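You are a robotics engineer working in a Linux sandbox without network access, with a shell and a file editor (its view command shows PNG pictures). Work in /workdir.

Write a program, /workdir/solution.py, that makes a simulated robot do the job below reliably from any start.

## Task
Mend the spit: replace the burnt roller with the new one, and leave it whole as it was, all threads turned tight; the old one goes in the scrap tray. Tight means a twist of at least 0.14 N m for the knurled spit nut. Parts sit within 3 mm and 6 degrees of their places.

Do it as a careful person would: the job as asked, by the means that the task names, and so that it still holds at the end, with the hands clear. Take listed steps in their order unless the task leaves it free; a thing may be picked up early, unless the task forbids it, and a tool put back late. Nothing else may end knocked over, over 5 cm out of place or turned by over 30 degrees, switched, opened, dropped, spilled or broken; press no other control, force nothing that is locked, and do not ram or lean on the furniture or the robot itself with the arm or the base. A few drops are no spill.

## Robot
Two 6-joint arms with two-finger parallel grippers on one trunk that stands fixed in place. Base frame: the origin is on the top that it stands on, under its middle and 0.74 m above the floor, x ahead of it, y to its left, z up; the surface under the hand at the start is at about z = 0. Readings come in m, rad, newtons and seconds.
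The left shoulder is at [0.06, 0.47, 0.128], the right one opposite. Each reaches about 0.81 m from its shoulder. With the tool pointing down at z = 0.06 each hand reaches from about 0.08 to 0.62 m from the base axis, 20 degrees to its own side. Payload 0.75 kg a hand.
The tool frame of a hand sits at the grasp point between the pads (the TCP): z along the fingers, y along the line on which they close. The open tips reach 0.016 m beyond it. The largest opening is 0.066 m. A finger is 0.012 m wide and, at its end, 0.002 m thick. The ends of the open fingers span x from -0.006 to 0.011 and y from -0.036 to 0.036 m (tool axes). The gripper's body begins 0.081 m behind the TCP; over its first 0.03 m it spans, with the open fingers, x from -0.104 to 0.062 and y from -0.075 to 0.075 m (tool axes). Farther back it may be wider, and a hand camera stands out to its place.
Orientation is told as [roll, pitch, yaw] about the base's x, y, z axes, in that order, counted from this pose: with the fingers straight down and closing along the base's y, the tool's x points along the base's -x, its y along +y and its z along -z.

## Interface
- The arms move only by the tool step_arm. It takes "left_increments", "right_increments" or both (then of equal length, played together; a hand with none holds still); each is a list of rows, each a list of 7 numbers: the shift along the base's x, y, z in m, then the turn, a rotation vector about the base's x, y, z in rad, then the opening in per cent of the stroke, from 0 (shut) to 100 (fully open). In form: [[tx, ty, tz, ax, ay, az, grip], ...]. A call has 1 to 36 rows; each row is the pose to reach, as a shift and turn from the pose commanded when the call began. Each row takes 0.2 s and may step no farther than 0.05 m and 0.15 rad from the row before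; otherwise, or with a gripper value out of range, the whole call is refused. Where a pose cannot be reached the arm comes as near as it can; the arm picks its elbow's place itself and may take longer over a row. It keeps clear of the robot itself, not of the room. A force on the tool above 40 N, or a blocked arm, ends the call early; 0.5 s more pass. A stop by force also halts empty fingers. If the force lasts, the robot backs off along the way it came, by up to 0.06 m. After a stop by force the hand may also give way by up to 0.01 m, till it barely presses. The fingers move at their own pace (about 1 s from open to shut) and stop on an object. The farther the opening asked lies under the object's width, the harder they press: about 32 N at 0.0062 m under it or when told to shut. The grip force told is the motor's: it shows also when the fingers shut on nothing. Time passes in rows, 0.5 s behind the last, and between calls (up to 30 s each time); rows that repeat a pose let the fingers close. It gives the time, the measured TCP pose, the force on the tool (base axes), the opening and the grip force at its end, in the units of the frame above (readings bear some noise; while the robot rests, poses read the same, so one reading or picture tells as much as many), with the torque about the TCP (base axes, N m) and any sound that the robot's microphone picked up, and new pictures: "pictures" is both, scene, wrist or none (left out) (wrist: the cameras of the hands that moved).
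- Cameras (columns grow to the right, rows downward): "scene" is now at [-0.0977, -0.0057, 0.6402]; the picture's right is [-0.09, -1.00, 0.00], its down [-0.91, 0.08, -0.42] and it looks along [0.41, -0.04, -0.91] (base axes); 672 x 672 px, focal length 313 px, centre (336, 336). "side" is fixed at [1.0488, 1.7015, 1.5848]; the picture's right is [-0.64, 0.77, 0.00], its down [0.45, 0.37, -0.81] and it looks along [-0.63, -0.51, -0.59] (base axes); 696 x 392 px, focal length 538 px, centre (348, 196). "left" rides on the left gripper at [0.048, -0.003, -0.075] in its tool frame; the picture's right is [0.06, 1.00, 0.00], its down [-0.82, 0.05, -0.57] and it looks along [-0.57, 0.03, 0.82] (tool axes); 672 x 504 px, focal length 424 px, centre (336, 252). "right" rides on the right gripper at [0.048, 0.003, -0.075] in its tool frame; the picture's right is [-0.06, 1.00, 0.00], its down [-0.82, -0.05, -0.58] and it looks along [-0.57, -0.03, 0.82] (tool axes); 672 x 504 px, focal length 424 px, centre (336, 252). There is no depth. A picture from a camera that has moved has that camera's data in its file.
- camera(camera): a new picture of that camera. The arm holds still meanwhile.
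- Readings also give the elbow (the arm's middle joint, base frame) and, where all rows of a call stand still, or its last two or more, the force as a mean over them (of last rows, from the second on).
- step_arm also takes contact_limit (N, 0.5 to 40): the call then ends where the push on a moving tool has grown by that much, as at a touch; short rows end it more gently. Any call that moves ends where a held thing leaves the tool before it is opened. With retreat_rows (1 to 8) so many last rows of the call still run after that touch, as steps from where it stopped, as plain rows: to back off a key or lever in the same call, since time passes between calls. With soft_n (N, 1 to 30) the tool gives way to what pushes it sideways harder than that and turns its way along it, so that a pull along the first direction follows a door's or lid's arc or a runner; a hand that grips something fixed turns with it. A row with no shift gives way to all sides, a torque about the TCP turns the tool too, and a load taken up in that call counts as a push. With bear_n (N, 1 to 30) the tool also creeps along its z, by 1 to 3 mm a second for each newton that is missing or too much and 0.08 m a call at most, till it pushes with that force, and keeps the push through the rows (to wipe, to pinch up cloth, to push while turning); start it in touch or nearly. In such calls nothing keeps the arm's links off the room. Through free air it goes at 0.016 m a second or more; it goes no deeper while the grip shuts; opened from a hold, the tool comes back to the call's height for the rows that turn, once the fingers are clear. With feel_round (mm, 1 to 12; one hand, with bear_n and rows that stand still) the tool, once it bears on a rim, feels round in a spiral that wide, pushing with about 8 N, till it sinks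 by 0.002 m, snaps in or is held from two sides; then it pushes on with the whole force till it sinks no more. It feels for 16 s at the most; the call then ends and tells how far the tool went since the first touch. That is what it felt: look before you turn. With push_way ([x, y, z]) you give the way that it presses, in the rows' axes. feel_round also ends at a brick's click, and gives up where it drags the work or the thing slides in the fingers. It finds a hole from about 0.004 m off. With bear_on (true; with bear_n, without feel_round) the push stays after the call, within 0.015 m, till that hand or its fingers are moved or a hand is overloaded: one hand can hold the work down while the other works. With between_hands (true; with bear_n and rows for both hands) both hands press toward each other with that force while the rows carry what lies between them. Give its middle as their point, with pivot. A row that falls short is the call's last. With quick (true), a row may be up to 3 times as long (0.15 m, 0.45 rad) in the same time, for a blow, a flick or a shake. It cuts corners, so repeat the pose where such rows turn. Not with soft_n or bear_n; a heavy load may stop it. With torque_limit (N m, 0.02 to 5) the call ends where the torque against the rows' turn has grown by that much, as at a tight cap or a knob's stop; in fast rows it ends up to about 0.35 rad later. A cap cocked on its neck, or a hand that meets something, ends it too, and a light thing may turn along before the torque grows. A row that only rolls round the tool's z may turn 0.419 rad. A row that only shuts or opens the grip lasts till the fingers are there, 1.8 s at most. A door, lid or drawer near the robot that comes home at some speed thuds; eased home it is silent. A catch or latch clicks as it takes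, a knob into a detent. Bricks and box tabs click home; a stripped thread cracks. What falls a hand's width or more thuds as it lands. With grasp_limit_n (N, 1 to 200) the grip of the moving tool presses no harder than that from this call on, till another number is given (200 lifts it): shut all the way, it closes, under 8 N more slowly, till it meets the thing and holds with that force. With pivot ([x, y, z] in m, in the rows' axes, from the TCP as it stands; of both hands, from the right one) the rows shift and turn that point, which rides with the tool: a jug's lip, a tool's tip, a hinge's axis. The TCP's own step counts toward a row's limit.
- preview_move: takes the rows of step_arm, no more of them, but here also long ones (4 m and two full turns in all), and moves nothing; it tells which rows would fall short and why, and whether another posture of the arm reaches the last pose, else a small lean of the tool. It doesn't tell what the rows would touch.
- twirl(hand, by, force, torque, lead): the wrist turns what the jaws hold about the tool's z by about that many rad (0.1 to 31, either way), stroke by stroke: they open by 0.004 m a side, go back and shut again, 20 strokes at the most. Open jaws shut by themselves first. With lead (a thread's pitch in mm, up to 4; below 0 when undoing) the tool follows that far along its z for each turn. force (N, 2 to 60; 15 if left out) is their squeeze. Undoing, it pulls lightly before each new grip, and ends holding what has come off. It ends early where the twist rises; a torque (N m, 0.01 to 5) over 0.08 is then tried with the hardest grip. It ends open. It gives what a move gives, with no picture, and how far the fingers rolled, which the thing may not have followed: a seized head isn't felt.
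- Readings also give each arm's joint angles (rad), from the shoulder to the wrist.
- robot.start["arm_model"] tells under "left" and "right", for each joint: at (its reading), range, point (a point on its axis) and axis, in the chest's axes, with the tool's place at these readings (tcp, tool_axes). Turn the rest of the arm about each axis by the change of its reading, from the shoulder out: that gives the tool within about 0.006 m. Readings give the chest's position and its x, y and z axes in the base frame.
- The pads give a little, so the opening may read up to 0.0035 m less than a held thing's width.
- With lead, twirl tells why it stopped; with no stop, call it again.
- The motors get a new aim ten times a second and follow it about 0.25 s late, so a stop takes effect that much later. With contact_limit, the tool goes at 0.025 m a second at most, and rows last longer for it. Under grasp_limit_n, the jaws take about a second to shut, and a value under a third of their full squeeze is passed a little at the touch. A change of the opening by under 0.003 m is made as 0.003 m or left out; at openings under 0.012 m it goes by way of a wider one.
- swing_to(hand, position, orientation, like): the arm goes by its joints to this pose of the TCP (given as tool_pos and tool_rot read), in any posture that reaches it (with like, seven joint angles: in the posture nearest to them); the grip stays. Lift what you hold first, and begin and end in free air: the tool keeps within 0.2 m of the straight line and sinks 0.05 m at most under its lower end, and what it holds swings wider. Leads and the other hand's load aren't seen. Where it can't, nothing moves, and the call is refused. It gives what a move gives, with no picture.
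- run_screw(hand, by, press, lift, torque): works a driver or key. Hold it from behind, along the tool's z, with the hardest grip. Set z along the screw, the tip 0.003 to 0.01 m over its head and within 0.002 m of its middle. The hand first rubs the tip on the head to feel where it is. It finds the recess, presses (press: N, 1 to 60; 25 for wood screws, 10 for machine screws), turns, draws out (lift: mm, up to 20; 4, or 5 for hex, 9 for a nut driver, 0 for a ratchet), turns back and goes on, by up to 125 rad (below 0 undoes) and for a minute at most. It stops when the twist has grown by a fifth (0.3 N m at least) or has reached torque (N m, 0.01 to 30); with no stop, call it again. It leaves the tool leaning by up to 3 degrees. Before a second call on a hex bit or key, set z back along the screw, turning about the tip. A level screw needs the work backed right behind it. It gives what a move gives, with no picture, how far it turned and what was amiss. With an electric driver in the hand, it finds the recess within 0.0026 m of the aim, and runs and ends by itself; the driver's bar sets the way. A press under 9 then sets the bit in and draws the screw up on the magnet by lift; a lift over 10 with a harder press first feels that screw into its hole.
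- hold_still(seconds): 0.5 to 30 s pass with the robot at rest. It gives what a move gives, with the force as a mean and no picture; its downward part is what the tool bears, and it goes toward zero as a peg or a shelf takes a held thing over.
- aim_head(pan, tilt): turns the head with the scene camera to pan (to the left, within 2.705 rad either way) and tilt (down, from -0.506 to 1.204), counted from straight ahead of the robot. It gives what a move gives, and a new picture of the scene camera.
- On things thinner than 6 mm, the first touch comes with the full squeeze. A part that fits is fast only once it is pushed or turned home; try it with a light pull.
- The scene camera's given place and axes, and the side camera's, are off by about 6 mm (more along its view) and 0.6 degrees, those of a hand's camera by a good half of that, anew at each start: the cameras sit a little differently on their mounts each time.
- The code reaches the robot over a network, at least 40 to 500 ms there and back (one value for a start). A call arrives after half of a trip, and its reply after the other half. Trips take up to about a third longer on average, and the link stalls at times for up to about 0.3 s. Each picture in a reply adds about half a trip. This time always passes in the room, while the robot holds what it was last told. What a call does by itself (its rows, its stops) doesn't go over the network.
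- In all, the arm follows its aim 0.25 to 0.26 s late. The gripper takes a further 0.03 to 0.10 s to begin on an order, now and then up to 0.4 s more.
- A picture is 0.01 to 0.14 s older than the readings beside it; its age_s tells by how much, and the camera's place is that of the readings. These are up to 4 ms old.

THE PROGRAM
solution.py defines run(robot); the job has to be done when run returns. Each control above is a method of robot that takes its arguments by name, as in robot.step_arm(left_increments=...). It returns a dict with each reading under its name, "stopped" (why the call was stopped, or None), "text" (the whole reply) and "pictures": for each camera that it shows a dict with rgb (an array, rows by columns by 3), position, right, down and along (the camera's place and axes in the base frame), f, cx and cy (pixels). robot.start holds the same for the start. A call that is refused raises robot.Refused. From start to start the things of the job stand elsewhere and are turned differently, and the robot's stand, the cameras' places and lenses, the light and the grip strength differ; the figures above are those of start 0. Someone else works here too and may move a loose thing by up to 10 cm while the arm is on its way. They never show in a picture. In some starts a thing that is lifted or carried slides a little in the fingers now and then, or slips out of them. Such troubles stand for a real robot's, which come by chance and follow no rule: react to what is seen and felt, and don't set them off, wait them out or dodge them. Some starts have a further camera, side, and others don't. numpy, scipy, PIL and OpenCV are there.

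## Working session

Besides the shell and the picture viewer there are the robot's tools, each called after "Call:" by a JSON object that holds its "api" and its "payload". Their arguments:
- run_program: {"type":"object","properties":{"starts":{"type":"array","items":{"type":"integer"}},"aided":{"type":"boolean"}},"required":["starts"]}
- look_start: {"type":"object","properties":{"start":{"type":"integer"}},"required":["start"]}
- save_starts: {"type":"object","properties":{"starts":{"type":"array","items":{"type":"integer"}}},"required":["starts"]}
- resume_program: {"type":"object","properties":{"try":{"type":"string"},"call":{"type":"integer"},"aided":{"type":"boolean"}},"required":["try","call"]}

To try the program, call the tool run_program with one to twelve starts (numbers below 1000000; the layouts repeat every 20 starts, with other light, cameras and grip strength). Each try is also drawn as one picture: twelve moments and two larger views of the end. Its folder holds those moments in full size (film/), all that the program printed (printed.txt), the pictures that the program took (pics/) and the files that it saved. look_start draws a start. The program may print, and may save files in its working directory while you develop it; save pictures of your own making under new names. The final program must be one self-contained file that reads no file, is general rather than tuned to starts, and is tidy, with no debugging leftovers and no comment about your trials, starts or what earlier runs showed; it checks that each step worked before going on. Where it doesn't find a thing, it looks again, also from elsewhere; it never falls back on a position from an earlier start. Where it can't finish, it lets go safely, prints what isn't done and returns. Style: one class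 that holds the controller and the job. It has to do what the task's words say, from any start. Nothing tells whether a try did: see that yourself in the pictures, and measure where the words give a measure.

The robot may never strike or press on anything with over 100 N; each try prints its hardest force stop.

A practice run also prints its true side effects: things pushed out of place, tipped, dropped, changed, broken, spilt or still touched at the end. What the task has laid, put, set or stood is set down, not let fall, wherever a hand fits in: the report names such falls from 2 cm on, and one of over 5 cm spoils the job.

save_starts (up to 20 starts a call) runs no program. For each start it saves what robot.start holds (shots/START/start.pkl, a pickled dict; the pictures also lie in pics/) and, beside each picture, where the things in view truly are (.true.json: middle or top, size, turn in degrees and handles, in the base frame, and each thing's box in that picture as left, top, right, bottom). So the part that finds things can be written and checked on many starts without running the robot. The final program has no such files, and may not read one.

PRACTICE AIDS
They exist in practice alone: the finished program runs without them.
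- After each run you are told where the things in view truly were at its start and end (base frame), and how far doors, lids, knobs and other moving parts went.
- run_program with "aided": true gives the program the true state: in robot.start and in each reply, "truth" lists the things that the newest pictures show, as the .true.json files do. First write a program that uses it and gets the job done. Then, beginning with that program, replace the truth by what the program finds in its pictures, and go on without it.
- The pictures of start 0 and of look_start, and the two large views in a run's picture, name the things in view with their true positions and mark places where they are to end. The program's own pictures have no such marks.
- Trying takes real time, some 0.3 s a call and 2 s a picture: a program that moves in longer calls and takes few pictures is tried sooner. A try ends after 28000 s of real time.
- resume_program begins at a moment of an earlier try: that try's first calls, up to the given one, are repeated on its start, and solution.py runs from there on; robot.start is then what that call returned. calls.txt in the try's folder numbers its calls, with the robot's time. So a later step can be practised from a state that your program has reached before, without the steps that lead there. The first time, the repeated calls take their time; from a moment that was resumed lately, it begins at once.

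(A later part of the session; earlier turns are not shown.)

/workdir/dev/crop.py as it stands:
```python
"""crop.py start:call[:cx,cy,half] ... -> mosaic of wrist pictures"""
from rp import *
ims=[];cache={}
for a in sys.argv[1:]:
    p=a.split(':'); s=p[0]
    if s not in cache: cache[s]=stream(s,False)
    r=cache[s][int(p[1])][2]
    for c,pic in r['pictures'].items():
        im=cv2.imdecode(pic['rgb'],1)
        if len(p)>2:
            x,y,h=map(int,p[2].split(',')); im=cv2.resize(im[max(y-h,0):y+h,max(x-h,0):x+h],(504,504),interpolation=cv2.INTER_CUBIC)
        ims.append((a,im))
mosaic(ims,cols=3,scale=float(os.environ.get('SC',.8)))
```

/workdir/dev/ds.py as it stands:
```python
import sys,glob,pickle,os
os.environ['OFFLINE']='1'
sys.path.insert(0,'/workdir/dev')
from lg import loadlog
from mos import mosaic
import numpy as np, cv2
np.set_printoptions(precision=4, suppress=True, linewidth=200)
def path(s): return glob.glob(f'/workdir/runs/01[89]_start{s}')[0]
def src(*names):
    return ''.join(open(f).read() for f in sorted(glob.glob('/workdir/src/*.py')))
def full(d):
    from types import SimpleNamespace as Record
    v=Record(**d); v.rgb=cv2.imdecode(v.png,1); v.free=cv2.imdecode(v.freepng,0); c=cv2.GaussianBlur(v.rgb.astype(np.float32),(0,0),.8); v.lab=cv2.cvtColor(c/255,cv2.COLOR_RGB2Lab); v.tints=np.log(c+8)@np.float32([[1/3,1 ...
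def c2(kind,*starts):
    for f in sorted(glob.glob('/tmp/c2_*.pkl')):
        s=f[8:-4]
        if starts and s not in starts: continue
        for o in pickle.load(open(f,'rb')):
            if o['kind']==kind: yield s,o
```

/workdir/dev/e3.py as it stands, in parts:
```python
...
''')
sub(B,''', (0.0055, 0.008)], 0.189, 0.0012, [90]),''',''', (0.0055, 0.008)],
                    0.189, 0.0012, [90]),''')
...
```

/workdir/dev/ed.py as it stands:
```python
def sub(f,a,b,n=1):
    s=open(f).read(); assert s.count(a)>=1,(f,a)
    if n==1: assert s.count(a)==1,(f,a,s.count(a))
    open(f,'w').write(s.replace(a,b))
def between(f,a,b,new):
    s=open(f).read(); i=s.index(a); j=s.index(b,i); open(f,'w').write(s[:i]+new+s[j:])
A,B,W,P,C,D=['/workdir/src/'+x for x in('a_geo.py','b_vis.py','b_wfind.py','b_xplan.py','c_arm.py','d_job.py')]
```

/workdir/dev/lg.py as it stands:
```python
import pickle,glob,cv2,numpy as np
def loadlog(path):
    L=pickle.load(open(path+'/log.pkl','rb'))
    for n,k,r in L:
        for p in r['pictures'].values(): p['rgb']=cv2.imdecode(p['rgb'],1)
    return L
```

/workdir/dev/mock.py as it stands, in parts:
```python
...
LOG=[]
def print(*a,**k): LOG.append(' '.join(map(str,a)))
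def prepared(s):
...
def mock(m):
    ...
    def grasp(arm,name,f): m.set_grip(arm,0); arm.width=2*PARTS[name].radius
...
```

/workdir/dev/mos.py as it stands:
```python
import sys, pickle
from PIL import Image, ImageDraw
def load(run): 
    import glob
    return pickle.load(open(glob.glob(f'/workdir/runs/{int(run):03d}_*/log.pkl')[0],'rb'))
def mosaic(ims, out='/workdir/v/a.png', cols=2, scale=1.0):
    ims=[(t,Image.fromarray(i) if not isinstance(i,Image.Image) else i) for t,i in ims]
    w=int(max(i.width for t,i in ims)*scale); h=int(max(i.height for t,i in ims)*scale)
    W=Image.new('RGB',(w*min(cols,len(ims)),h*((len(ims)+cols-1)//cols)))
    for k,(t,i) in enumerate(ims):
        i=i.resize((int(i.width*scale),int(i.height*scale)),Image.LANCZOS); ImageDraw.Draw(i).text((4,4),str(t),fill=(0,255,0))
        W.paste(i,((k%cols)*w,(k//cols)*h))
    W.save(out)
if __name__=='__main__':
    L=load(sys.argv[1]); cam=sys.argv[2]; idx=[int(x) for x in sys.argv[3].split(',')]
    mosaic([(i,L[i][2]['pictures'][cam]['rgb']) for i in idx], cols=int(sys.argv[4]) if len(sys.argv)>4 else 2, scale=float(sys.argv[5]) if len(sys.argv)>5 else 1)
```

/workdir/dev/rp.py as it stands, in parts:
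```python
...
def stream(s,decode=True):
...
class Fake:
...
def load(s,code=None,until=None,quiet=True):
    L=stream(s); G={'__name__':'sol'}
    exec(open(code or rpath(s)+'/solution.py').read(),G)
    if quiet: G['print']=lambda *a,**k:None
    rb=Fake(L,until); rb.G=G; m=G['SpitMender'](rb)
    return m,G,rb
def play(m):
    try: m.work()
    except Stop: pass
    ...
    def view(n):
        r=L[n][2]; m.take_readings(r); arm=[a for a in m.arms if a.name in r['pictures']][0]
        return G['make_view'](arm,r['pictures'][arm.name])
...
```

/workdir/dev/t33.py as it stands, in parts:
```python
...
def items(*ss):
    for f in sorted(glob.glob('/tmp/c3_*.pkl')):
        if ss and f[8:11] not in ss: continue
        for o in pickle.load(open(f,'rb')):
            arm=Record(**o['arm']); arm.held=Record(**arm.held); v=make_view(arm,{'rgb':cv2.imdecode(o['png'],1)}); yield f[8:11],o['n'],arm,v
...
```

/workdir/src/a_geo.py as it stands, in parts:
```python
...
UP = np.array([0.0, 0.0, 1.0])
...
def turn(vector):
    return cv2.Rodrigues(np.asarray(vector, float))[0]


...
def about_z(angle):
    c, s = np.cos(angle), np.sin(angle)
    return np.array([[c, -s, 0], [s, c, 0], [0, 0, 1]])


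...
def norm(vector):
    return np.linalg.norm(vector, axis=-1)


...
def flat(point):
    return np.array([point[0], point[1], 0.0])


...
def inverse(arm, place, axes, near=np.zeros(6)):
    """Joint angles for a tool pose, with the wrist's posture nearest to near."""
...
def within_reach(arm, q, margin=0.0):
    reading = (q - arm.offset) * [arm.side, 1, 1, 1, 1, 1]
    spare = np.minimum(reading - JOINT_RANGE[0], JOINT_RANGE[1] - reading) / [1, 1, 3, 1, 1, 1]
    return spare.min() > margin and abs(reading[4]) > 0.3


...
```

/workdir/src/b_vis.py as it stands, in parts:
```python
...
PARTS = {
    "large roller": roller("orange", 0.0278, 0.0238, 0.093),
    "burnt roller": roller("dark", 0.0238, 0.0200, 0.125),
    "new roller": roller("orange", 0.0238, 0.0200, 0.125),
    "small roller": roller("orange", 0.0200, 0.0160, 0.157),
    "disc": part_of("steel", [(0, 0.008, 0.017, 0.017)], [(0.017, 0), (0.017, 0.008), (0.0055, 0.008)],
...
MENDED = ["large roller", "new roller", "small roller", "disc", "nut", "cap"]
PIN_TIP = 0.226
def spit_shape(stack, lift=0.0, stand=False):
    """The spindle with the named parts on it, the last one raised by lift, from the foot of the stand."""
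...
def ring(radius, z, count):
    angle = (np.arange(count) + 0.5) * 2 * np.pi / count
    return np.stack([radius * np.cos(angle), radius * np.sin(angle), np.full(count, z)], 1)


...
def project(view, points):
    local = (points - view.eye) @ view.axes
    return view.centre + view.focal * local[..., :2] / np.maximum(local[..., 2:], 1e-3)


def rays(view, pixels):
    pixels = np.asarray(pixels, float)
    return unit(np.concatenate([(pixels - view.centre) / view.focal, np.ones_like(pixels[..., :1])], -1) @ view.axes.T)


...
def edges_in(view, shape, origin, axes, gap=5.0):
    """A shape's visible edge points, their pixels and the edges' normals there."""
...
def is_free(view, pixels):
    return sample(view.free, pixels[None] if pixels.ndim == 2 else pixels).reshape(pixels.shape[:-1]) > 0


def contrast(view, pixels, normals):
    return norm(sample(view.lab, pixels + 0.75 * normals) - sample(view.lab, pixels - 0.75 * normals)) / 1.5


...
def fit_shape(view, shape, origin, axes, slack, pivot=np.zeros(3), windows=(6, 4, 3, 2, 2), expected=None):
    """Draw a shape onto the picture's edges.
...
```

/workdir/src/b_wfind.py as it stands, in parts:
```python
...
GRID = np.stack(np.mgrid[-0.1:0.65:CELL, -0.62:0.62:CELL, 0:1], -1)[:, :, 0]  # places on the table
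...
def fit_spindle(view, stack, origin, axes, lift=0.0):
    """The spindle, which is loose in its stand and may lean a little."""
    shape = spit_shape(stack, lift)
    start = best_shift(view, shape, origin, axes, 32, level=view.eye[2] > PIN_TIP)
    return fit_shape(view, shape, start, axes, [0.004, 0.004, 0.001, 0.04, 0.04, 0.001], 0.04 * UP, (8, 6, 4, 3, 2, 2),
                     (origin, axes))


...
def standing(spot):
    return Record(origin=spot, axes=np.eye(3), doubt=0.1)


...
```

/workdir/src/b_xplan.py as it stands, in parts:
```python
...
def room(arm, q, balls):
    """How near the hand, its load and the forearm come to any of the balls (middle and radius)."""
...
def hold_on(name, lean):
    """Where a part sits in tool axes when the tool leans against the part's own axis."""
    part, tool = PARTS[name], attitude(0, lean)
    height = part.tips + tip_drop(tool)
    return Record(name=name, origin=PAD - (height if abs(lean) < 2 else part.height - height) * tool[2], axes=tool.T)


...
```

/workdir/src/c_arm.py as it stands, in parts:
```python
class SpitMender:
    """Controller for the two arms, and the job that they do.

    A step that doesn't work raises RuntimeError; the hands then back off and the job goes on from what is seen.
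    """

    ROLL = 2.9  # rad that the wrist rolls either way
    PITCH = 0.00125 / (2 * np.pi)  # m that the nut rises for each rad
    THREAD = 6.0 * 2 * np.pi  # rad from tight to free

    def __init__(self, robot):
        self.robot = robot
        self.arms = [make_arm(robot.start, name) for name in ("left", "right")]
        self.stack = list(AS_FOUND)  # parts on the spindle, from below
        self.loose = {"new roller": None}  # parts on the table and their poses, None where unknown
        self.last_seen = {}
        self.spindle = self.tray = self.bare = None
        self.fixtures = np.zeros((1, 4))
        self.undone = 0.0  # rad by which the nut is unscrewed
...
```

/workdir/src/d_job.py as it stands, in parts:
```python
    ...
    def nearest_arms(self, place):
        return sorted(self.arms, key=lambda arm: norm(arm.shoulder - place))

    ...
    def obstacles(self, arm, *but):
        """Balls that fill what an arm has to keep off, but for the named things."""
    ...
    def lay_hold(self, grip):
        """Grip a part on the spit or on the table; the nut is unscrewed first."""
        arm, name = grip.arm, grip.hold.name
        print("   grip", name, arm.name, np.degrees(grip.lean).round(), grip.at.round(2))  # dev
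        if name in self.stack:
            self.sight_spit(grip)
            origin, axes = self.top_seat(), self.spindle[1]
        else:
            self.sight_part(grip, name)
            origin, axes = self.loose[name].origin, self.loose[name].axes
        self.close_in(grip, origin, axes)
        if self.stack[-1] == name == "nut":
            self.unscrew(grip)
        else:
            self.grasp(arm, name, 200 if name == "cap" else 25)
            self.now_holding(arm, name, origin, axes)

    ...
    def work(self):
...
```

```bash
cd /workdir && grep -v "miss\|twist" runs/026_start211/dbg.txt | awk -F'[][ ]' '$2>=92 && $2<=124' | cut -c1-190; cd dev; python crop.py 211:107 211:116 211:122 211:123 211:124 211:138
```

```text
[94 223]    spindle 0.83 0.99 [146] [196.57 -16.36 226.69] [-0.11 -0.44]
[96 226]    grasp nut 0.0267
[98 230]    held nut 0.74 [ 2.47  0.06 21.8 ] [ 3.02  0.06 -0.9 ] [-0.11 -1.32 -0.01]
[98 230]    lift test [-0.94 -1.   15.88] 0.9485981308411215 0.0005584877565349075 0.39473684210526316 0.015826512014067214 0.7753623188405797
[99 231]    park [ 0.19 -0.17  0.  ] [0. 0. 1.] [ 1.15  0.15  2.13 -0.    0.86  0.62]
[100 235]    held nut 0.69 [ 3.14  0.05 21.28] [ 0.67 -0.01 -0.53] [ 0.18  1.47 -0.  ]
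[100 235]    shows red 0.0 0.9375
[103 239]    set down [-0.36  0.58  3.94]
[106 244]    part nut 0.75 1.0 [ 195.2  -169.43    0.29] [ 0.57 -0.01  0.29] [-0.  0.  1.]
[106 244] STEP transfer ('disc', None)
[106 244]    grip disc right 0.0 [ 1.28  0.43  1.04  0.    1.67 -0.03]
[107 247]    spindle 0.95 0.91 [114, 47] [197.29 -14.35 226.77] [0.07 0.07]
[114 256]    grasp disc 0.032
[115 258]    park [ 0.27 -0.23  0.  ] [0. 0. 1.] [0.84 0.13 2.19 0.   0.83 0.06]
[116 262]    held disc 0.98 [ 3.01  0.   15.01] [ 0.5   0.   -0.48] [-0.02 -1.1  -0.  ]
[116 262]    shows red 0.0 0.875
[119 266]    set down [0.25 0.46 4.59]
[122 270]    part disc 0.86 1.0 [ 270.45 -234.85    0.69] [ 0.2  -0.3   0.69] [-0. -0.  1.]
[122 270] STEP transfer ('small roller', None)
[122 270]    grip small roller right 0.0 [1.27 0.4  1.14 0.   1.59 2.58]
[123 274]    spindle 0.94 1.0 [60, 84] [197.01 -16.01 226.09] [ 0.   -0.51]
[123 274] Setback: the small roller isn't on the spit
[123 274] STEP locate ('small roller',)
[124 276]    spindle 0.93 1.0 [89, 54, 53] [197.92 -16.01 226.22] [ 0.26 -0.49]
```

View /workdir/v/a.png

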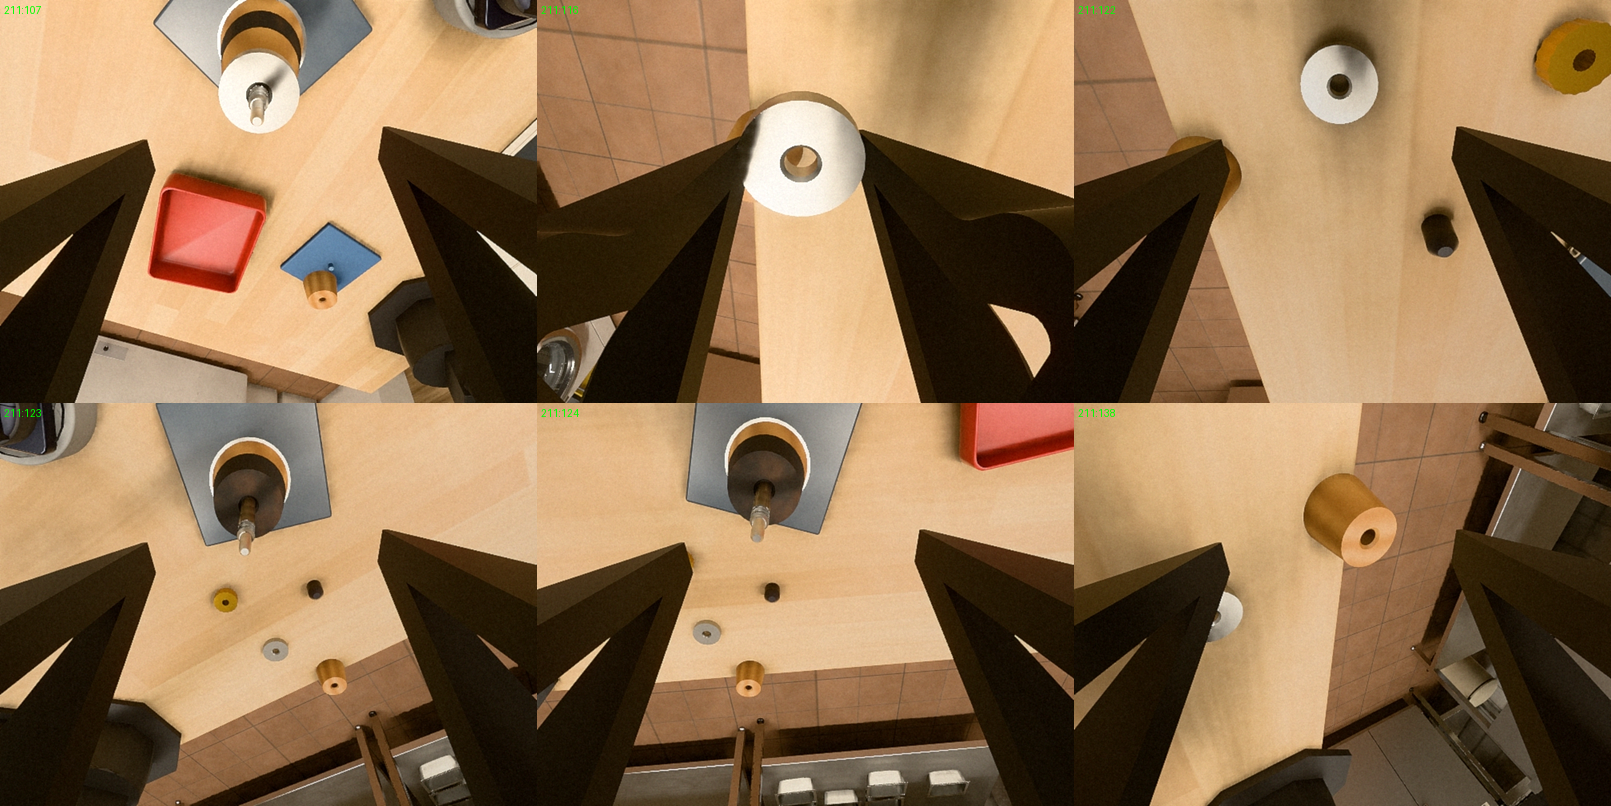

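```bash
cd /workdir && for f in runs/02[0-6]*_start*/dbg.txt; do awk -v f=$(basename $(dirname $f)) '/STEP transfer \(.disc., None/ && !d {on=1} on&&/  grip disc/{g=$5" "$6} on&&/miss/{m=$0} on&&/grasp disc/{w=$5; sub(/.*miss/,"",m); mm=m} on&&/held disc/{s=$0; sub(/.*held disc/,"",s); print f,g,w,mm,s; on=0; d=1}' $f | cut -c1-140; done; cd dev; python - <<'E'
from rp import *
L=stream(211,False)
for i in (113,114,115,116): print(i,L[i][2]['text'][:900].replace('\n',' | '),'\n')
E
```

```text
020_start121 [('left', -0.44, 0.0323  [ 0.48 -0.69  1.33]  0.99 [ 5.57  0.04 20.11] [-0.1   0.04 -0.87] [-0.15  0.1   0.02]
020_start123 [('left', -0.22, 0.033  [ 0.14 -0.29  0.37]  0.84 [ 3.26  0.05 17.59] [-0.3   0.05 -0.28] [-0.2   0.48  0.  ]
020_start124 [('left', -0.29, 0.033  [ 0.26 -0.44  0.66]  0.82 [ 3.74 -0.04 21.63] [-1.2  -0.04  0.81] [ 0.14  0.28 -0.02]
020_start127 [('left', -0.56, 0.033  [ 0.56  0.04 -0.23]  0.98 [ 3.69  0.07 19.91] [-0.85  0.07 -0.08] [-0.17 -0.63  0.  ]
020_start128 [('right', -0.09, 0.0319  [-0.33  0.9  -2.14]  0.93 [ 2.05 -0.02 19.91] [-0.72 -0.02  0.59] [ 0.27  0.09 -0.  ]
020_start129 [('right', -0.31, 0.033  [0.81 0.65 1.35]  0.95 [ 5.7  -0.12 20.17] [ 0.92 -0.12 -0.93] [ 0.17 -0.57 -0.01]
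021_start120 right 6.0 0.0327  [ 0.21 -0.64 -0.32]  0.99 [ 3.2  -0.06 16.47] [-0.19 -0.06 -0.44] [ 0.35 -1.25 -0.03]
021_start122 right 0.0 0.0329  [-0.15 -0.02 -0.61]  0.82 [ 3.25 -0.02 16.54] [-0.18 -0.02 -0.15] [-0.    0.44  0.  ]
021_start125 right 0.0 0.0329  [-0.44  0.11  0.2 ]  0.95 [ 2.54 -0.14 19.83] [-0.27 -0.14 -0.26] [0.32 0.06 0.01]
021_start126 left 12.0 0.0327  [-0.59  1.    0.23]  1.0 [ 5.28  0.06 17.67] [-0.34  0.06 -0.42] [-0.37 -1.01  0.07]
021_start130 right 15.0 0.0325  [ 0.01 -0.28 -0.53]  0.99 [ 5.28 -0.08 17.28] [-0.33 -0.08 -0.45] [ 0.19 -0.15 -0.05]
021_start132 right 0.0 0.0321  [0.14 0.68 0.94]  0.97 [ 3.68 -0.07 18.68] [-0.71 -0.07  0.54] [0.44 0.13 0.  ]
021_start134 right 6.0 0.0331  [-0.24 -0.08  1.41]  0.98 [ 4.5   0.   17.74] [-0.02  0.   -0.61] [ 0.06 -0.53 -0.01]
021_start136 left 0.0 0.032  [1.24 0.28 0.13]  0.98 [ 0.5  -0.09 16.73] [-3.02 -0.09  0.19] [ 0.47  0.66 -0.  ]
021_start137 right 9.0 0.033  [-0.32 -0.32 -0.16]  0.98 [ 4.59 -0.01 16.52] [-0.23 -0.01 -0.54] [ 0.21 -0.46 -0.03]
021_start138 right 9.0 0.0327  [0.39 0.19 1.45]  0.95 [ 4.86  0.03 18.7 ] [ 0.02  0.03 -0.41] [ 0.03 -0.29 -0.01]
021_start144 right 6.0 0.0331  [0.59 0.31 1.09]  1.0 [ 4.9   0.04 19.09] [-0.42  0.04 -0.36] [-0.44  0.11  0.04]
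021_start148 right 0.0 0.0318  [-0.17 -0.02 -0.08]  0.88 [ 3.32 -0.16 18.2 ] [-0.28 -0.16  0.24] [ 0.16  0.55 -0.  ]
022_start161 left 9.0 0.0326  [-0.2  -0.47  0.44]  0.98 [ 5.04  0.02 18.25] [ 0.11  0.02 -0.44] [ 0.04 -0.16 -0.01]
022_start163 left 0.0 0.033  [ 0.57 -0.7   0.42]  0.89 [ 2.81 -0.03 19.  ] [-0.58 -0.03  0.38] [0.02 0.1  0.  ]
022_start166 left 12.0 0.0328  [-0.46  0.24  0.31]  0.96 [ 4.91  0.09 17.62] [-0.66  0.09 -0.25] [-0.55 -0.64  0.11]
022_start167 left 0.0 0.0331  [-0.44  0.85  0.37]  0.89 [ 2.35 -0.07 18.02] [-0.15 -0.07  0.14] [0.13 0.87 0.  ]
022_start168 right 0.0 0.0316  [ 0.5   0.88 -1.26]  0.86 [ 4.37 -0.06 16.58] [ 0.36 -0.06  0.62] [-0.15  0.19 -0.  ]
022_start173 left 0.0 0.0325  [-0.05 -0.69  0.46]  0.95 [ 4.19  0.04 17.89] [ 0.06  0.04 -0.18] [-0.23  0.05  0.  ]
022_start175 left 6.0 0.0325  [0.49 0.1  0.06]  0.99 [ 3.7  -0.08 18.39] [-0.11 -0.08  0.63] [ 0.3  -0.69 -0.03]
022_start179 left 0.0 0.0328  [-0.2  -1.07  1.14]  0.88 [ 4.3  -0.01 19.16] [-0.09 -0.01 -0.15] [0.05 0.19 0.  ]
023_start161 left 9.0 0.0321  [ 0.06  0.04 -0.76]  1.0 [ 4.64 -0.04 17.28] [ 0.28 -0.04 -0.  ] [-0.07  0.14  0.01]
023_start163 left 0.0 0.0318  [-1.03  0.55 -1.41]  0.95 [ 2.36  0.01 16.72] [-0.36  0.01  0.17] [-0.05  0.36 -0.  ]
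023_start166 left 12.0 0.0328  [ 0.24 -0.06 -1.28]  1.0 [ 5.33 -0.01 16.72] [ 0.31 -0.01 -0.36] [ 0.16 -0.56 -0.03]
023_start167 left 0.0 0.0331  [-0.26 -0.03 -0.73]  0.9 [ 3.13 -0.03 17.16] [-0.43 -0.03  0.13] [-0.19  0.61  0.  ]
023_start171 right 0.0 0.0316  [-0.01  0.5   0.77]  0.76 [ 5.42 -0.11 18.62] [ 0.66 -0.11  0.38] [ 0.15  0.48 -0.01]
023_start173 left 0.0 0.0325  [ 0.16 -0.72  0.19]  0.95 [ 4.29  0.02 18.07] [-0.18  0.02 -0.02] [0.23 0.02 0.  ]
023_start175 left 6.0 0.0329  [-0.78  0.62 -0.32]  0.98 [ 3.46 -0.   17.61] [-1.06 -0.   -0.  ] [-0.23 -0.73  0.02]
026_start200 right 6.0 0.0328  [-0.06 -1.47 -1.26]  0.99 [ 3.42 -0.14 16.66] [-0.06 -0.14 -0.92] [ 0.78 -0.69 -0.02]
026_start202 right 0.0 0.0331  [ 0.67 -0.36  0.85]  0.81 [ 3.57 -0.   17.54] [ 0.01 -0.    1.  ] [-0.37  0.76  0.  ]
026_start204 right 6.0 0.0331  [-1.05  0.98  1.49]  0.91 [ 5.24 -0.02 20.1 ] [ 0.2  -0.02 -0.07] [ 0.27  0.57 -0.01]
026_start205 right 0.0 0.0328  [-0.51  0.22  1.17]  1.0 [ 3.28 -0.05 20.57] [-0.25 -0.05  0.3 ] [-0.27 -0.29  0.  ]
026_start207 left 0.0 0.0329  [-0.08 -0.01 -0.57]  0.88 [ 3.66  0.01 17.11] [-0.04  0.01  0.39] [0.08 0.3  0.  ]
026_start210 right 15.0 0.0322  [-0.33 -0.36  1.74]  1.0 [ 6.12 -0.09 18.04] [-0.1  -0.09 -0.52] [-0.09 -0.8   0.  ]
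026_start211 right 0.0 0.032  [0.66 1.56 3.12]  0.98 [ 3.01  0.   15.01] [ 0.5   0.   -0.48] [-0.02 -1.1  -0.  ]
026_start214 right 6.0 0.033  [ 0.26  0.36 -0.02]  1.0 [ 4.39  0.04 17.35] [-0.16  0.04 -0.46] [-0.5  -0.67  0.01]
026_start216 left 0.0 0.032  [-0.16 -0.14 -1.21]  0.98 [ 2.77  0.06 15.3 ] [-0.46  0.06  0.01] [-0.18 -0.09 -0.  ]
026_start218 right 9.0 0.0327  [-0.46  0.01 -0.09]  0.98 [ 5.1  -0.   17.05] [-0.23 -0.   -0.73] [ 0.17 -0.24 -0.01]
113 time_s: 253.1 | left_tool_pos: [0.2987, 0.4737, 0.3567] | left_tool_rot: [0.056, -0.036, -0.058] | left_force: [0.6, 0.8, 0.8] | left_ft_torque: [0.02, 0.01, -0.01] | left_gripper_width: 0.066 | left_grasp_force: 0.1 | left_joint angles: [0.031, -0.332, 0.0, 1.473, -0.059, 1.963, -0.049] | left_elbow: [0.018, 0.471, 0.431] | right_tool_pos: [0.1939, -0.0109, 0.206] | right_tool_rot: [0.024, 0.0, 1.29] | right_force: [1.4, 4.8, 4.6] | right_ft_torque: [0.08, 0.02, 0.02] | right_gripper_width: 0.066 | right_grasp_force: 0.0 | right_joint angles: [1.278, 0.435, 0.0, 1.035, 0.024, 1.676, -0.012] | right_elbow: [0.1121, -0.297, 0.375] | right joints allow a turn about the tool's z of: [2.967, -2.967] | chest position: [0.0002, -0.0, 0.1279] | chest axes: [[1.0, 0.0, 0.0], [0.0, 1.0, 0.0], [0.0, 0.0, 1.0]] | head pan, tilt: [0.045, 1.194] 

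114 time_s: 255.7 | left_tool_pos: [0.2987, 0.4737, 0.3567] | left_tool_rot: [0.056, -0.036, -0.058] | left_force: [0.0, 0.1, -1.1] | left_mean force: [-0.05, 0.02, 0.25] | left_ft_torque: [0.01, 0.01, -0.01] | left_gripper_width: 0.066 | left_grasp_force: 0.0 | left_joint angles: [0.031, -0.332, 0.0, 1.473, -0.059, 1.963, -0.049] | left_elbow: [0.018, 0.471, 0.431] | right_tool_pos: [0.1938, -0.0111, 0.2058] | right_tool_rot: [0.026, 0.002, 1.29] | right_force: [0.2, 2.4, 0.0] | right_mean force: [0.6, 3.95, 0.4] | right_ft_torque: [0.0, -0.07, -0.02] | right_gripper_width: 0.032 | right_grasp_force: 22.8 | right_joint angles: [1.278, 0.435, 0.0, 1.035, 0.026, 1.674, -0.012] | right_elbow: [0.112, -0.298, 0.3751] | right joints allow a turn about the tool's z of: [2.967, -2.967] | chest position: [0.0002, -0.0, 0.1279] | chest axes: [[1.0, 0.0, 0.0], [0.0, 1.0, 0.0], [0.0, 0.0, 1.0]] | head pan, tilt: [0.045, 1.194] 

115 time_s: 257.5 | left_tool_pos: [0.2987, 0.4737, 0.3567] | left_tool_rot: [0.056, -0.036, -0.058] | left_force: [0.2, 0.3, -1.2] | left_ft_torque: [0.0, 0.0, -0.01] | left_gripper_width: 0.066 | left_grasp_force: 0.0 | left_joint angles: [0.031, -0.332, 0.0, 1.473, -0.059, 1.963, -0.049] | left_elbow: [0.018, 0.471, 0.431] | right_tool_pos: [0.1931, -0.0106, 0.2696] | right_tool_rot: [0.022, -0.003, 1.298] | right_force: [-5.1, -17.2, -11.5] | right_ft_torque: [0.18, -0.03, -0.02] | right_gripper_width: 0.032 | right_grasp_force: 22.2 | right_joint angles: [1.279, 0.508, 0.0, 0.695, 0.024, 1.937, -0.012] | right_elbow: [0.1168, -0.2809, 0.361] | right joints allow a turn about the tool's z of: [2.967, -2.967] | chest position: [0.0002, -0.0, 0.1279] | chest axes: [[1.0, 0.0, 0.0], [0.0, 1.0, 0.0], [0.0, 0.0, 1.0]] | head pan, tilt: [0.045, 1.194] 

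116 time_s: 261.9 | left_tool_pos: [0.2987, 0.4737, 0.3567] | left_tool_rot: [0.056, -0.036, -0.058] | left_force: [-0.3, 0.9, 0.4] | left_ft_torque: [0.04, 0.03, -0.01] | left_gripper_width: 0.066 | left_grasp_force: 0.0 | left_joint angles: [0.031, -0.333, 0.0, 1.473, -0.059, 1.963, -0.049] | left_elbow: [0.018, 0.471, 0.431] | right_tool_pos: [0.2993, -0.2558, 0.0887] | right_tool_rot: [-0.174, -0.007, 0.859] | right_force: [6.6, 7.9, -1.4] | right_ft_torque: [-0.12, 0.14, -0.05] | right_gripper_width: 0.0317 | right_grasp_force: 21.3 | right_joint angles: [0.838, -0.019, 0.0, 2.087, -0.199, 1.072, 0.075] | right_elbow: [0.096, -0.43, 0.4289] | right joints allow a turn about the tool's z of: [2.967, -3.142] | chest position: [0.0002, -0.0, 0.1279] | chest axes: [[1.0, 0.0, 0.0], [0.0, 1.0, 0.0], [0.0, 0.0, 1.0]] | head pan, tilt: [0.045, 1.194] 
```

```bash
cd /workdir/dev && python - <<'E'
from ed import *
sub(B,'''                    0.189, 0.0012, [90]),''','''                    0.189, 0.0022, [90]),''')
sub(D,'''self.grasp(arm, name, 200 if name == "cap" else 25)''','''self.grasp(arm, name, self.SQUEEZE.get(name, 25))''')
sub(C,'''    THREAD = 6.0 * 2 * np.pi  # rad from tight to free
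''','''    THREAD = 6.0 * 2 * np.pi  # rad from tight to free
    SQUEEZE = {"cap": 200, "disc": 16}  # N; pads pressed harder into the disc would pinch the roller under it as well
''')
E
cat > t44.py <<'E'
from mock import *
def graspable(m,name,p):
    th=standing(p)
    for arm in m.nearest_arms(p):
        if norm(p-arm.shoulder)>.68: continue
        balls=m.obstacles(arm,name)
        for lean in np.radians([0,12,22,33,47,57,-12,-22,-35,-45]):
            hold=hold_on(name,lean)
            for yaw in np.arange(24)*2*np.pi/24:
                tool=about_z(yaw)@hold.axes.T; place=p-tool@hold.origin
                at=inverse(arm,place,tool)
                if not within_reach(arm,at,.02): continue
                off=inverse(arm,place+.07*UP,tool)
                if within_reach(arm,off,.02) and room(arm,at,balls)>.002 and room(arm,off,balls)>.002: return True
    return False
tot=np.zeros(3)
for s in range(int(sys.argv[1]),int(sys.argv[2])):
    LOG.clear(); m=prepared(s); st=mock(m); res=[]
    orig=m.transfer
    def transfer(name,goal):
        if name in m.loose and goal=='spit':
            p0=flat(m.loose[name].origin); n=x=off=0
            for r,c in((.04,6),(.065,8),(.09,10)):
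                for p in p0+ring(r,0,c):
                    l=np.abs((p-m.spindle[0])@m.spindle[1])[:2]
                    if norm(np.maximum(l-.07,0))<PARTS[name].radius or norm(flat(p-m.tray.floor))<.07+PARTS[name].radius: continue
                    if any(norm(flat(t.origin-p))<PARTS[k].radius+PARTS[name].radius+.005 for k,t in m.loose.items() if k!=name): continue
                    if m.bare.reshape(-1)[norm(GRID-p).argmin()]==0 and name!='new roller': off+=1; continue
                    n+=1; x+=not graspable(m,name,p)
            res.append(f'{name[:3]}({p0[0]:.2f},{p0[1]:.2f}) {x}/{n}+{off}'); tot[:]+=np.array([x,n,off])*(name!='new roller')
        orig(name,goal)
    m.transfer=transfer; m.work()
    builtins.print(s,m.stack==MENDED,m.spindle[0][:2].round(2),*res,flush=True)
builtins.print(tot)
E
(python t44.py 100 110 > /tmp/a.txt 2>&1) & (python t44.py 110 120 > /tmp/b.txt 2>&1); wait; cat /tmp/a.txt /tmp/b.txt
```

```text
100 True [ 0.14 -0.1 ] new(0.12,0.17) 1/21+0 new(0.20,0.02) 0/11+0 sma(0.39,-0.13) 0/21+2 dis(0.26,-0.22) 0/20+0 nut(0.16,-0.25) 2/22+0 cap(0.29,-0.13) 0/22+0
101 True [0.14 0.06] new(0.15,0.28) 0/22+0 sma(0.48,0.25) 0/21+3 dis(0.33,0.38) 0/20+2 nut(0.25,0.32) 0/18+4 cap(0.30,0.06) 0/15+0
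102 True [ 0.19 -0.04] new(0.46,-0.17) 0/24+0 sma(0.32,-0.08) 2/12+6 dis(0.26,-0.16) 0/14+2 nut(0.16,-0.19) 0/21+0 cap(0.13,0.13) 9/17+6
103 True [0.21 0.02] new(0.16,0.30) 0/23+0 sma(0.40,0.08) 0/14+0 dis(0.28,0.34) 0/20+3 nut(0.33,0.06) 0/13+2 cap(0.20,0.16) 2/14+5
104 True [0.2 0. ] new(0.21,0.25) 2/18+0 sma(0.48,0.24) 0/21+2 dis(0.28,0.35) 0/22+2 nut(0.31,0.05) 0/11+1 cap(0.18,0.13) 1/12+5
105 True [ 0.19 -0.01] new(0.15,0.31) 0/24+0 sma(0.35,-0.18) 0/18+2 dis(0.16,-0.18) 0/23+0 nut(0.33,-0.08) 0/21+0 cap(0.26,-0.15) 1/22+0
106 True [0.14 0.11] new(0.18,0.31) 0/23+0 sma(0.23,0.03) 0/14+0 dis(0.29,0.37) 0/19+3 nut(0.26,0.14) 1/12+0 cap(0.29,0.06) 0/21+1
107 True [0.26 0.09] new(0.26,0.37) 0/22+0 sma(0.37,0.43) 0/21+3 dis(0.38,0.12) 1/12+0 nut(0.26,0.22) 0/10+3 cap(0.16,0.21) 2/21+1
108 True [ 0.32 -0.06] new(0.45,-0.27) 0/21+0 sma(0.15,-0.22) 0/17+0 dis(0.25,-0.16) 0/10+1 nut(0.42,-0.17) 2/14+7 cap(0.18,-0.14) 1/21+1
109 True [ 0.18 -0.02] new(0.12,0.25) 0/23+0 sma(0.34,-0.18) 0/19+2 dis(0.16,-0.20) 0/21+0 nut(0.32,-0.09) 0/21+0 cap(0.24,-0.16) 0/22+0
[ 24. 709.  69.]
110 True [ 0.11 -0.09] new(0.11,0.22) 0/24+0 new(0.23,-0.02) 0/11+0 sma(0.34,-0.16) 0/20+2 dis(0.16,-0.24) 0/20+0 nut(0.28,-0.08) 0/21+0 cap(0.24,-0.18) 0/22+0
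111 True [ 0.2  -0.02] new(0.22,0.33) 0/23+0 sma(0.14,-0.24) 0/23+0 dis(0.31,-0.21) 0/20+2 nut(0.32,-0.11) 0/21+0 cap(0.22,-0.17) 0/22+0
112 True [ 0.16 -0.06] new(0.13,0.29) 0/24+0 new(0.20,0.09) 1/19+0 sma(0.33,-0.21) 0/17+3 dis(0.14,-0.24) 0/21+0 nut(0.23,-0.20) 0/22+0 cap(0.31,-0.12) 0/22+0
113 True [0.21 0.05] new(0.24,0.26) 0/16+0 sma(0.42,0.13) 2/16+0 dis(0.35,0.10) 0/17+0 nut(0.26,0.18) 0/14+3 cap(0.16,0.20) 4/18+4
114 True [ 0.15 -0.1 ] new(0.08,0.22) 0/24+0 new(0.39,0.07) 1/22+0 sma(0.37,-0.16) 0/19+2 dis(0.27,-0.19) 0/20+0 nut(0.19,-0.25) 1/21+1 cap(0.30,-0.09) 0/22+0
115 True [0.14 0.11] new(0.27,0.34) 0/21+0 sma(0.28,0.13) 0/8+0 dis(0.18,0.26) 1/17+3 nut(0.26,0.19) 0/14+2 cap(0.30,0.06) 0/22+0
116 True [0.17 0.13] new(0.30,0.31) 0/13+0 sma(0.26,0.23) 1/7+3 dis(0.30,0.17) 0/11+1 nut(0.19,0.26) 1/16+3 cap(0.32,0.09) 0/22+0
117 True [ 0.16 -0.07] new(0.16,0.26) 0/24+0 new(0.22,0.09) 0/17+0 sma(0.37,-0.16) 0/19+2 dis(0.19,-0.23) 0/22+0 nut(0.32,-0.08) 0/20+0 cap(0.28,-0.17) 0/23+0
118 True [ 0.13 -0.13] new(0.09,0.12) 2/24+0 new(0.19,0.01) 1/16+0 sma(0.33,-0.16) 0/20+0 dis(0.18,-0.25) 2/18+0 nut(0.28,-0.07) 0/22+0 cap(0.25,-0.22) 0/22+0
119 True [0.2  0.02] new(0.17,0.31) 0/22+0 sma(0.39,0.09) 0/14+0 dis(0.27,0.35) 0/20+3 nut(0.32,0.07) 2/12+0 cap(0.18,0.15) 3/12+7
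[ 17. 739.  41.]
```

```bash
cd /workdir/dev && cat t32.py; cat mos.py; cat > t45.py <<'E'
from rp import *
m,G,rb=load(202,until=46); g=G
ims=[]
orig=G['fit_spindle']
def fs(view,stack,origin,axes,lift=0.):
    f=orig(view,stack,origin,axes,lift)
    if rb.n in(29,44,45) and stack[-1]=='cap':
        im=view.rgb.copy(); sh=G['spit_shape'](stack,lift)
        st=G['best_shift'](view,sh,origin,axes,32,level=True)
        for o,A,c in((origin,axes,(0,0,255)),(st,axes,(0,255,0)),(f.origin,f.axes,(255,0,0))):
            for p in G['edges_in'](view,sh,o,A)[1]: cv2.circle(im,tuple(int(x) for x in p),1,c,-1)
        ims.append((str(rb.n),im[:300,150:520])); print(rb.n,origin,st,f.origin,f.score,f.seen)
    return f
G['fit_spindle']=fs
play(m); mosaic(ims,cols=2,scale=2)
E
python t45.py
```

```text
from ds import *
exec(src()); import builtins,time; print=lambda *a,**k:None
P_=builtins.print
def shift2(view, shape, origin, axes, reach, n=1):
    points, pixels, normals = edges_in(view, shape, origin, axes, 7)
    distances = norm(points @ axes.T + origin - view.eye); distance=distances.mean()
    steps = np.arange(-reach, reach + 1, 2.0)
    shifts = np.stack(np.meshgrid(steps, steps), -1).reshape(-1, 1, 2)
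    moved = pixels + shifts * distance / distances[:, None]
    strength = contrast(view, moved, normals)
    score = (strength / (strength + 4) * is_free(view, moved)).mean(1)
    best = shifts[cv2.GaussianBlur(score.reshape(len(steps), -1), (0, 0), 0.7).argmax(), 0]
    middle = pixels.mean(0)
    return origin + (rays(view, middle + best) - rays(view, middle)) * distance
def shift3(view, shape, origin, axes, reach):
    # level shifts in metres
    points, pixels, normals = edges_in(view, shape, origin, axes, 7)
    steps = np.arange(-reach, reach + 1e-6, .0007)
    shifts = np.stack(np.meshgrid(steps, steps, [0]), -1).reshape(-1, 1, 3)
    moved = project(view, points @ axes.T + origin + shifts)
    strength = contrast(view, moved, normals)
    score = (strength / (strength + 4) * is_free(view, moved)).mean(1)
    return origin+shifts[cv2.GaussianBlur(score.reshape(len(steps), -1), (0, 0), 0.7).argmax(), 0]
def fs(v,shape,start,origin,axes): return fit_shape(v, shape, start, axes, [0.004, 0.004, 0.001, 0.04, 0.04, 0.001],0.04 * UP, (8, 6, 4, 3, 2, 2), (origin, axes))
rng=np.random.default_rng(int(sys.argv[1])); R=[]
for k,(s,o) in enumerate(c2('spit')):
    if k%2!=int(sys.argv[1]): continue
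    v=full(o['v']); st=o['stack']; lift=o['lift']*(st[-1]=='nut'); shape=spit_shape(st,lift); o0,A0=flat(o['spindle'][0]),o['spindle'][1]
    ref=fit_spindle(v,st,o0,A0,lift)
    if ref.score<.6: continue
    tip=lambda f:(f.origin+PIN_TIP*f.axes[:,2])[:2]
    for d in(.004,.008):
        a=rng.uniform(0,7); org=flat(ref.origin)+d*np.array([np.cos(a),np.sin(a),0]); A=turn(np.r_[rng.normal(0,.008,2),0])@ref.axes
        F=[fit_spindle(v,st,org,A,lift)]*4
        F.append(max(F[0],F[2],key=lambda f:f.evidence))
        R.append((d,st[-1]=='cap',*[norm(tip(f)-tip(ref))<.001 for f in F],*[f.score<.5 for f in F]))
R=np.array(R,float)
for d in(.004,.008):
    for c in(0,1): r=R[(R[:,0]==d)&(R[:,1]==c)]; P_(d,c,len(r),'ok',r[:,2:7].mean(0).round(2),'refused',r[:,7:].mean(0).round(2))
import sys, pickle
from PIL import Image, ImageDraw
def load(run): 
    import glob
    return pickle.load(open(glob.glob(f'/workdir/runs/{int(run):03d}_*/log.pkl')[0],'rb'))
def mosaic(ims, out='/workdir/v/a.png', cols=2, scale=1.0):
    ims=[(t,Image.fromarray(i) if not isinstance(i,Image.Image) else i) for t,i in ims]
    w=int(max(i.width for t,i in ims)*scale); h=int(max(i.height for t,i in ims)*scale)
    W=Image.new('RGB',(w*min(cols,len(ims)),h*((len(ims)+cols-1)//cols)))
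    for k,(t,i) in enumerate(ims):
        i=i.resize((int(i.width*scale),int(i.height*scale)),Image.LANCZOS); ImageDraw.Draw(i).text((4,4),str(t),fill=(0,255,0))
        W.paste(i,((k%cols)*w,(k//cols)*h))
    W.save(out)
if __name__=='__main__':
    L=load(sys.argv[1]); cam=sys.argv[2]; idx=[int(x) for x in sys.argv[3].split(',')]
    mosaic([(i,L[i][2]['pictures'][cam]['rgb']) for i in idx], cols=int(sys.argv[4]) if len(sys.argv)>4 else 2, scale=float(sys.argv[5]) if len(sys.argv)>5 else 1)
29 [ 0.19 -0.04  0.  ] [ 0.19 -0.05  0.  ] [ 0.19 -0.04  0.  ] 0.28160919540229884 0.5272727272727272
44 [ 0.18 -0.04  0.  ] [ 0.19 -0.04  0.  ] [ 0.19 -0.04  0.  ] 0.7534246575342466 0.45482866043613707
```

View /workdir/v/a.png

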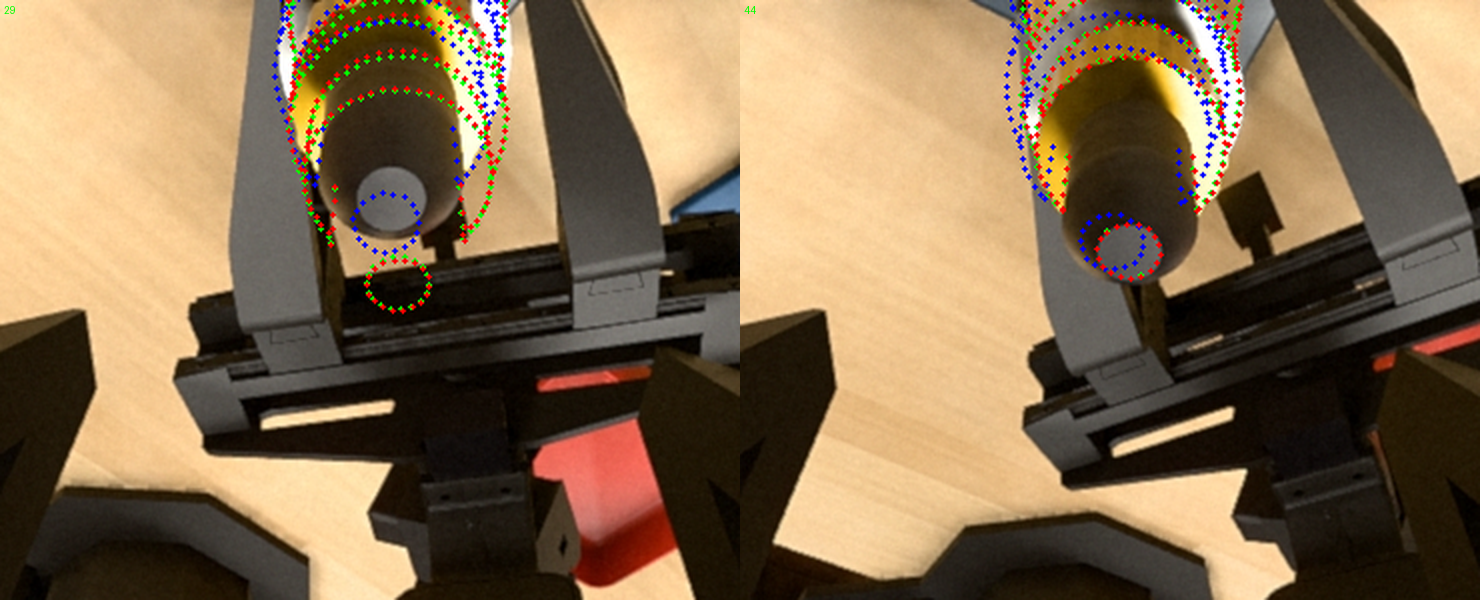

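```bash
cd /workdir/dev && ls /tmp/c2_* | wc -l; cat > t46.py <<'E'
from ds import *
exec(src()); import builtins,time; print=lambda *a,**k:None
P_=builtins.print
def shifts_(view, shape, origin, axes, reach, level):
    points, pixels, normals = edges_in(view, shape, origin, axes, 7)
    places, middle, steps = points @ axes.T + origin, pixels.mean(0), np.arange(-reach, reach + 1, 2.0)
    slides, sight = np.stack(np.meshgrid(steps, steps), -1).reshape(-1, 1, 2), places.mean(0) - view.eye
    shifts = (rays(view, middle + slides) - rays(view, middle)) * norm(sight)
    if level: shifts -= shifts[..., 2:] * sight / sight[2]
    pixels = project(view, places + shifts) if level else pixels + slides
    strength = contrast(view, pixels, normals); s=strength / (strength + 4); f=is_free(view, pixels)
    mean=(s*f).sum()/max(f.sum(),1)
    return [origin + shifts[cv2.GaussianBlur((((s-b)*f).mean(1)).reshape(len(steps), -1), (0, 0), 0.7).argmax(), 0] for b in (0,mean,.3,.4)],mean
def fs(v,shape,start,origin,axes): return fit_shape(v, shape, start, axes, [0.004, 0.004, 0.001, 0.04, 0.04, 0.001],0.04 * UP, (8, 6, 4, 3, 2, 2), (origin, axes))
rng=np.random.default_rng(int(sys.argv[1])); R=[]
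for k,(s,o) in enumerate(c2('spit')):
    if k%2!=int(sys.argv[1]): continue
    v=full(o['v']); st=o['stack']; lift=o['lift']*(st[-1]=='nut'); shape=spit_shape(st,lift); o0,A0=flat(o['spindle'][0]),o['spindle'][1]
    if st[-1]!='cap' and k%3: continue
    ref=fit_spindle(v,st,o0,A0,lift)
    if ref.score<.6: continue
    tip=lambda f:(f.origin+PIN_TIP*f.axes[:,2])[:2]
    for d in(.004,.008)*(3 if st[-1]=='cap' else 1):
        a=rng.uniform(0,7); org=flat(ref.origin)+d*np.array([np.cos(a),np.sin(a),0]); A=turn(np.r_[rng.normal(0,.008,2),0])@ref.axes
        S,mean=shifts_(v,shape,org,A,32,v.eye[2]>PIN_TIP)
        F=[fs(v,shape,x,org,A) for x in S]
        R.append((d,st[-1]=='cap',*[norm(tip(f)-tip(ref))<.001 for f in F],*[f.score<.5 for f in F],mean))
R=np.array(R,float)
for d in(.004,.008):
    for c in(0,1): r=R[(R[:,0]==d)&(R[:,1]==c)]; P_(d,c,len(r),'ok',r[:,2:6].mean(0).round(3),'refused',r[:,6:10].mean(0).round(3),r[:,10].mean().round(2))
E
(python t46.py 0 > /tmp/a.txt 2>&1) & (python t46.py 1 > /tmp/b.txt 2>&1); wait; cat /tmp/a.txt /tmp/b.txt
```

```text
17
0.004 0 41 ok [0.976 0.976 0.976 0.976] refused [0. 0. 0. 0.] 0.22
0.004 1 48 ok [1. 1. 1. 1.] refused [0. 0. 0. 0.] 0.24
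0.008 0 41 ok [0.976 0.976 0.976 0.976] refused [0. 0. 0. 0.] 0.22
0.008 1 48 ok [1. 1. 1. 1.] refused [0. 0. 0. 0.] 0.24
0.004 0 42 ok [1. 1. 1. 1.] refused [0. 0. 0. 0.] 0.22
0.004 1 39 ok [1. 1. 1. 1.] refused [0. 0. 0. 0.] 0.26
0.008 0 42 ok [0.976 0.976 0.976 0.976] refused [0. 0. 0. 0.] 0.22
0.008 1 39 ok [0.974 0.974 0.974 0.974] refused [0.026 0.026 0.026 0.026] 0.25
```

```bash
cd /workdir/dev && cat > t47.py <<'E'
from rp import *
from ds import src
N={}; exec(src(),N); t=open('t46.py').read(); exec(t[t.index('def shifts_'):t.index('rng=')],N)
rng=np.random.default_rng(0); norm=N['norm']
for s in sys.argv[1:]:
    m,G,rb=load(s,until=48); orig=G['fit_spindle']; seen=set()
    def fs(view,stack,origin,axes,lift=0.):
        f=orig(view,stack,origin,axes,lift)
        if stack[-1]=='cap' and rb.n not in seen:
            seen.add(rb.n); sh=N['spit_shape'](stack,lift); lv=view.eye[2]>.226
            S,mean=N['shifts_'](view,sh,origin,axes,32,lv); F=[N['fs'](view,sh,x,origin,axes) for x in S]
            ref=max(F,key=lambda f:f.evidence); ok=[]
            for k in range(12):
                a=rng.uniform(0,7); org=N['flat'](ref.origin)+.005*np.array([np.cos(a),np.sin(a),0])
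                ok.append([N['fs'](view,sh,x,org,ref.axes).score>ref.score-.15 for x in N['shifts_'](view,sh,org,ref.axes,32,lv)[0]])
            print(s,rb.n,lv,[round(float(f.score),2) for f in F],round(ref.seen,2),np.sum(ok,0),flush=True)
        return f
    G['fit_spindle']=fs
    play(m)
E
(python t47.py 200 202 204 205 207 > /tmp/a.txt 2>&1) & (python t47.py 210 211 214 216 218 > /tmp/b.txt 2>&1); wait; cat /tmp/a.txt /tmp/b.txt
```

```text
200 25 False [0.92, 0.92, 0.92, 0.92] 0.72 [12 12 12 12]
200 33 True [0.7, 0.7, 0.7, 0.7] 0.68 [12 12 12 12]
202 25 False [0.8, 0.8, 0.8, 0.8] 0.71 [12 12 12 12]
202 29 True [0.28, 0.68, 0.68, 0.68] 0.3 [ 5 12 12 12]
202 40 False [0.79, 0.79, 0.79, 0.79] 0.6 [12 12 12 12]
202 44 True [0.75, 0.75, 0.75, 0.75] 0.45 [12 12 12 12]
204 26 False [0.9, 0.9, 0.9, 0.9] 0.73 [12 12 12 12]
204 30 True [0.78, 0.78, 0.78, 0.78] 0.72 [12 12 12 12]
205 26 False [0.96, 0.96, 0.96, 0.96] 0.73 [12 12 12 12]
205 31 True [0.83, 0.83, 0.83, 0.83] 0.92 [12 12 12 12]
207 26 False [0.88, 0.88, 0.88, 0.88] 0.71 [12 12 12 12]
207 30 True [0.89, 0.89, 0.89, 0.89] 0.92 [12 12 12 12]
210 25 False [0.7, 0.7, 0.7, 0.7] 0.7 [12 12 12 12]
210 29 True [0.69, 0.69, 0.69, 0.69] 0.49 [12 12 12 12]
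211 26 False [0.89, 0.89, 0.89, 0.89] 0.6 [12 12 12 12]
211 30 True [0.85, 0.85, 0.85, 0.85] 0.86 [12 12 12 12]
214 25 False [0.8, 0.8, 0.8, 0.8] 0.68 [12 12 12 12]
214 30 True [0.75, 0.75, 0.75, 0.75] 0.76 [12 12 12 12]
216 27 False [0.89, 0.89, 0.89, 0.89] 0.73 [12 12 12 12]
216 31 True [0.7, 0.7, 0.7, 0.7] 0.91 [12 12 12 12]
218 25 False [0.79, 0.79, 0.79, 0.79] 0.78 [12 12 12 12]
218 31 True [0.78, 0.78, 0.78, 0.78] 0.62 [12 12 12 12]
```

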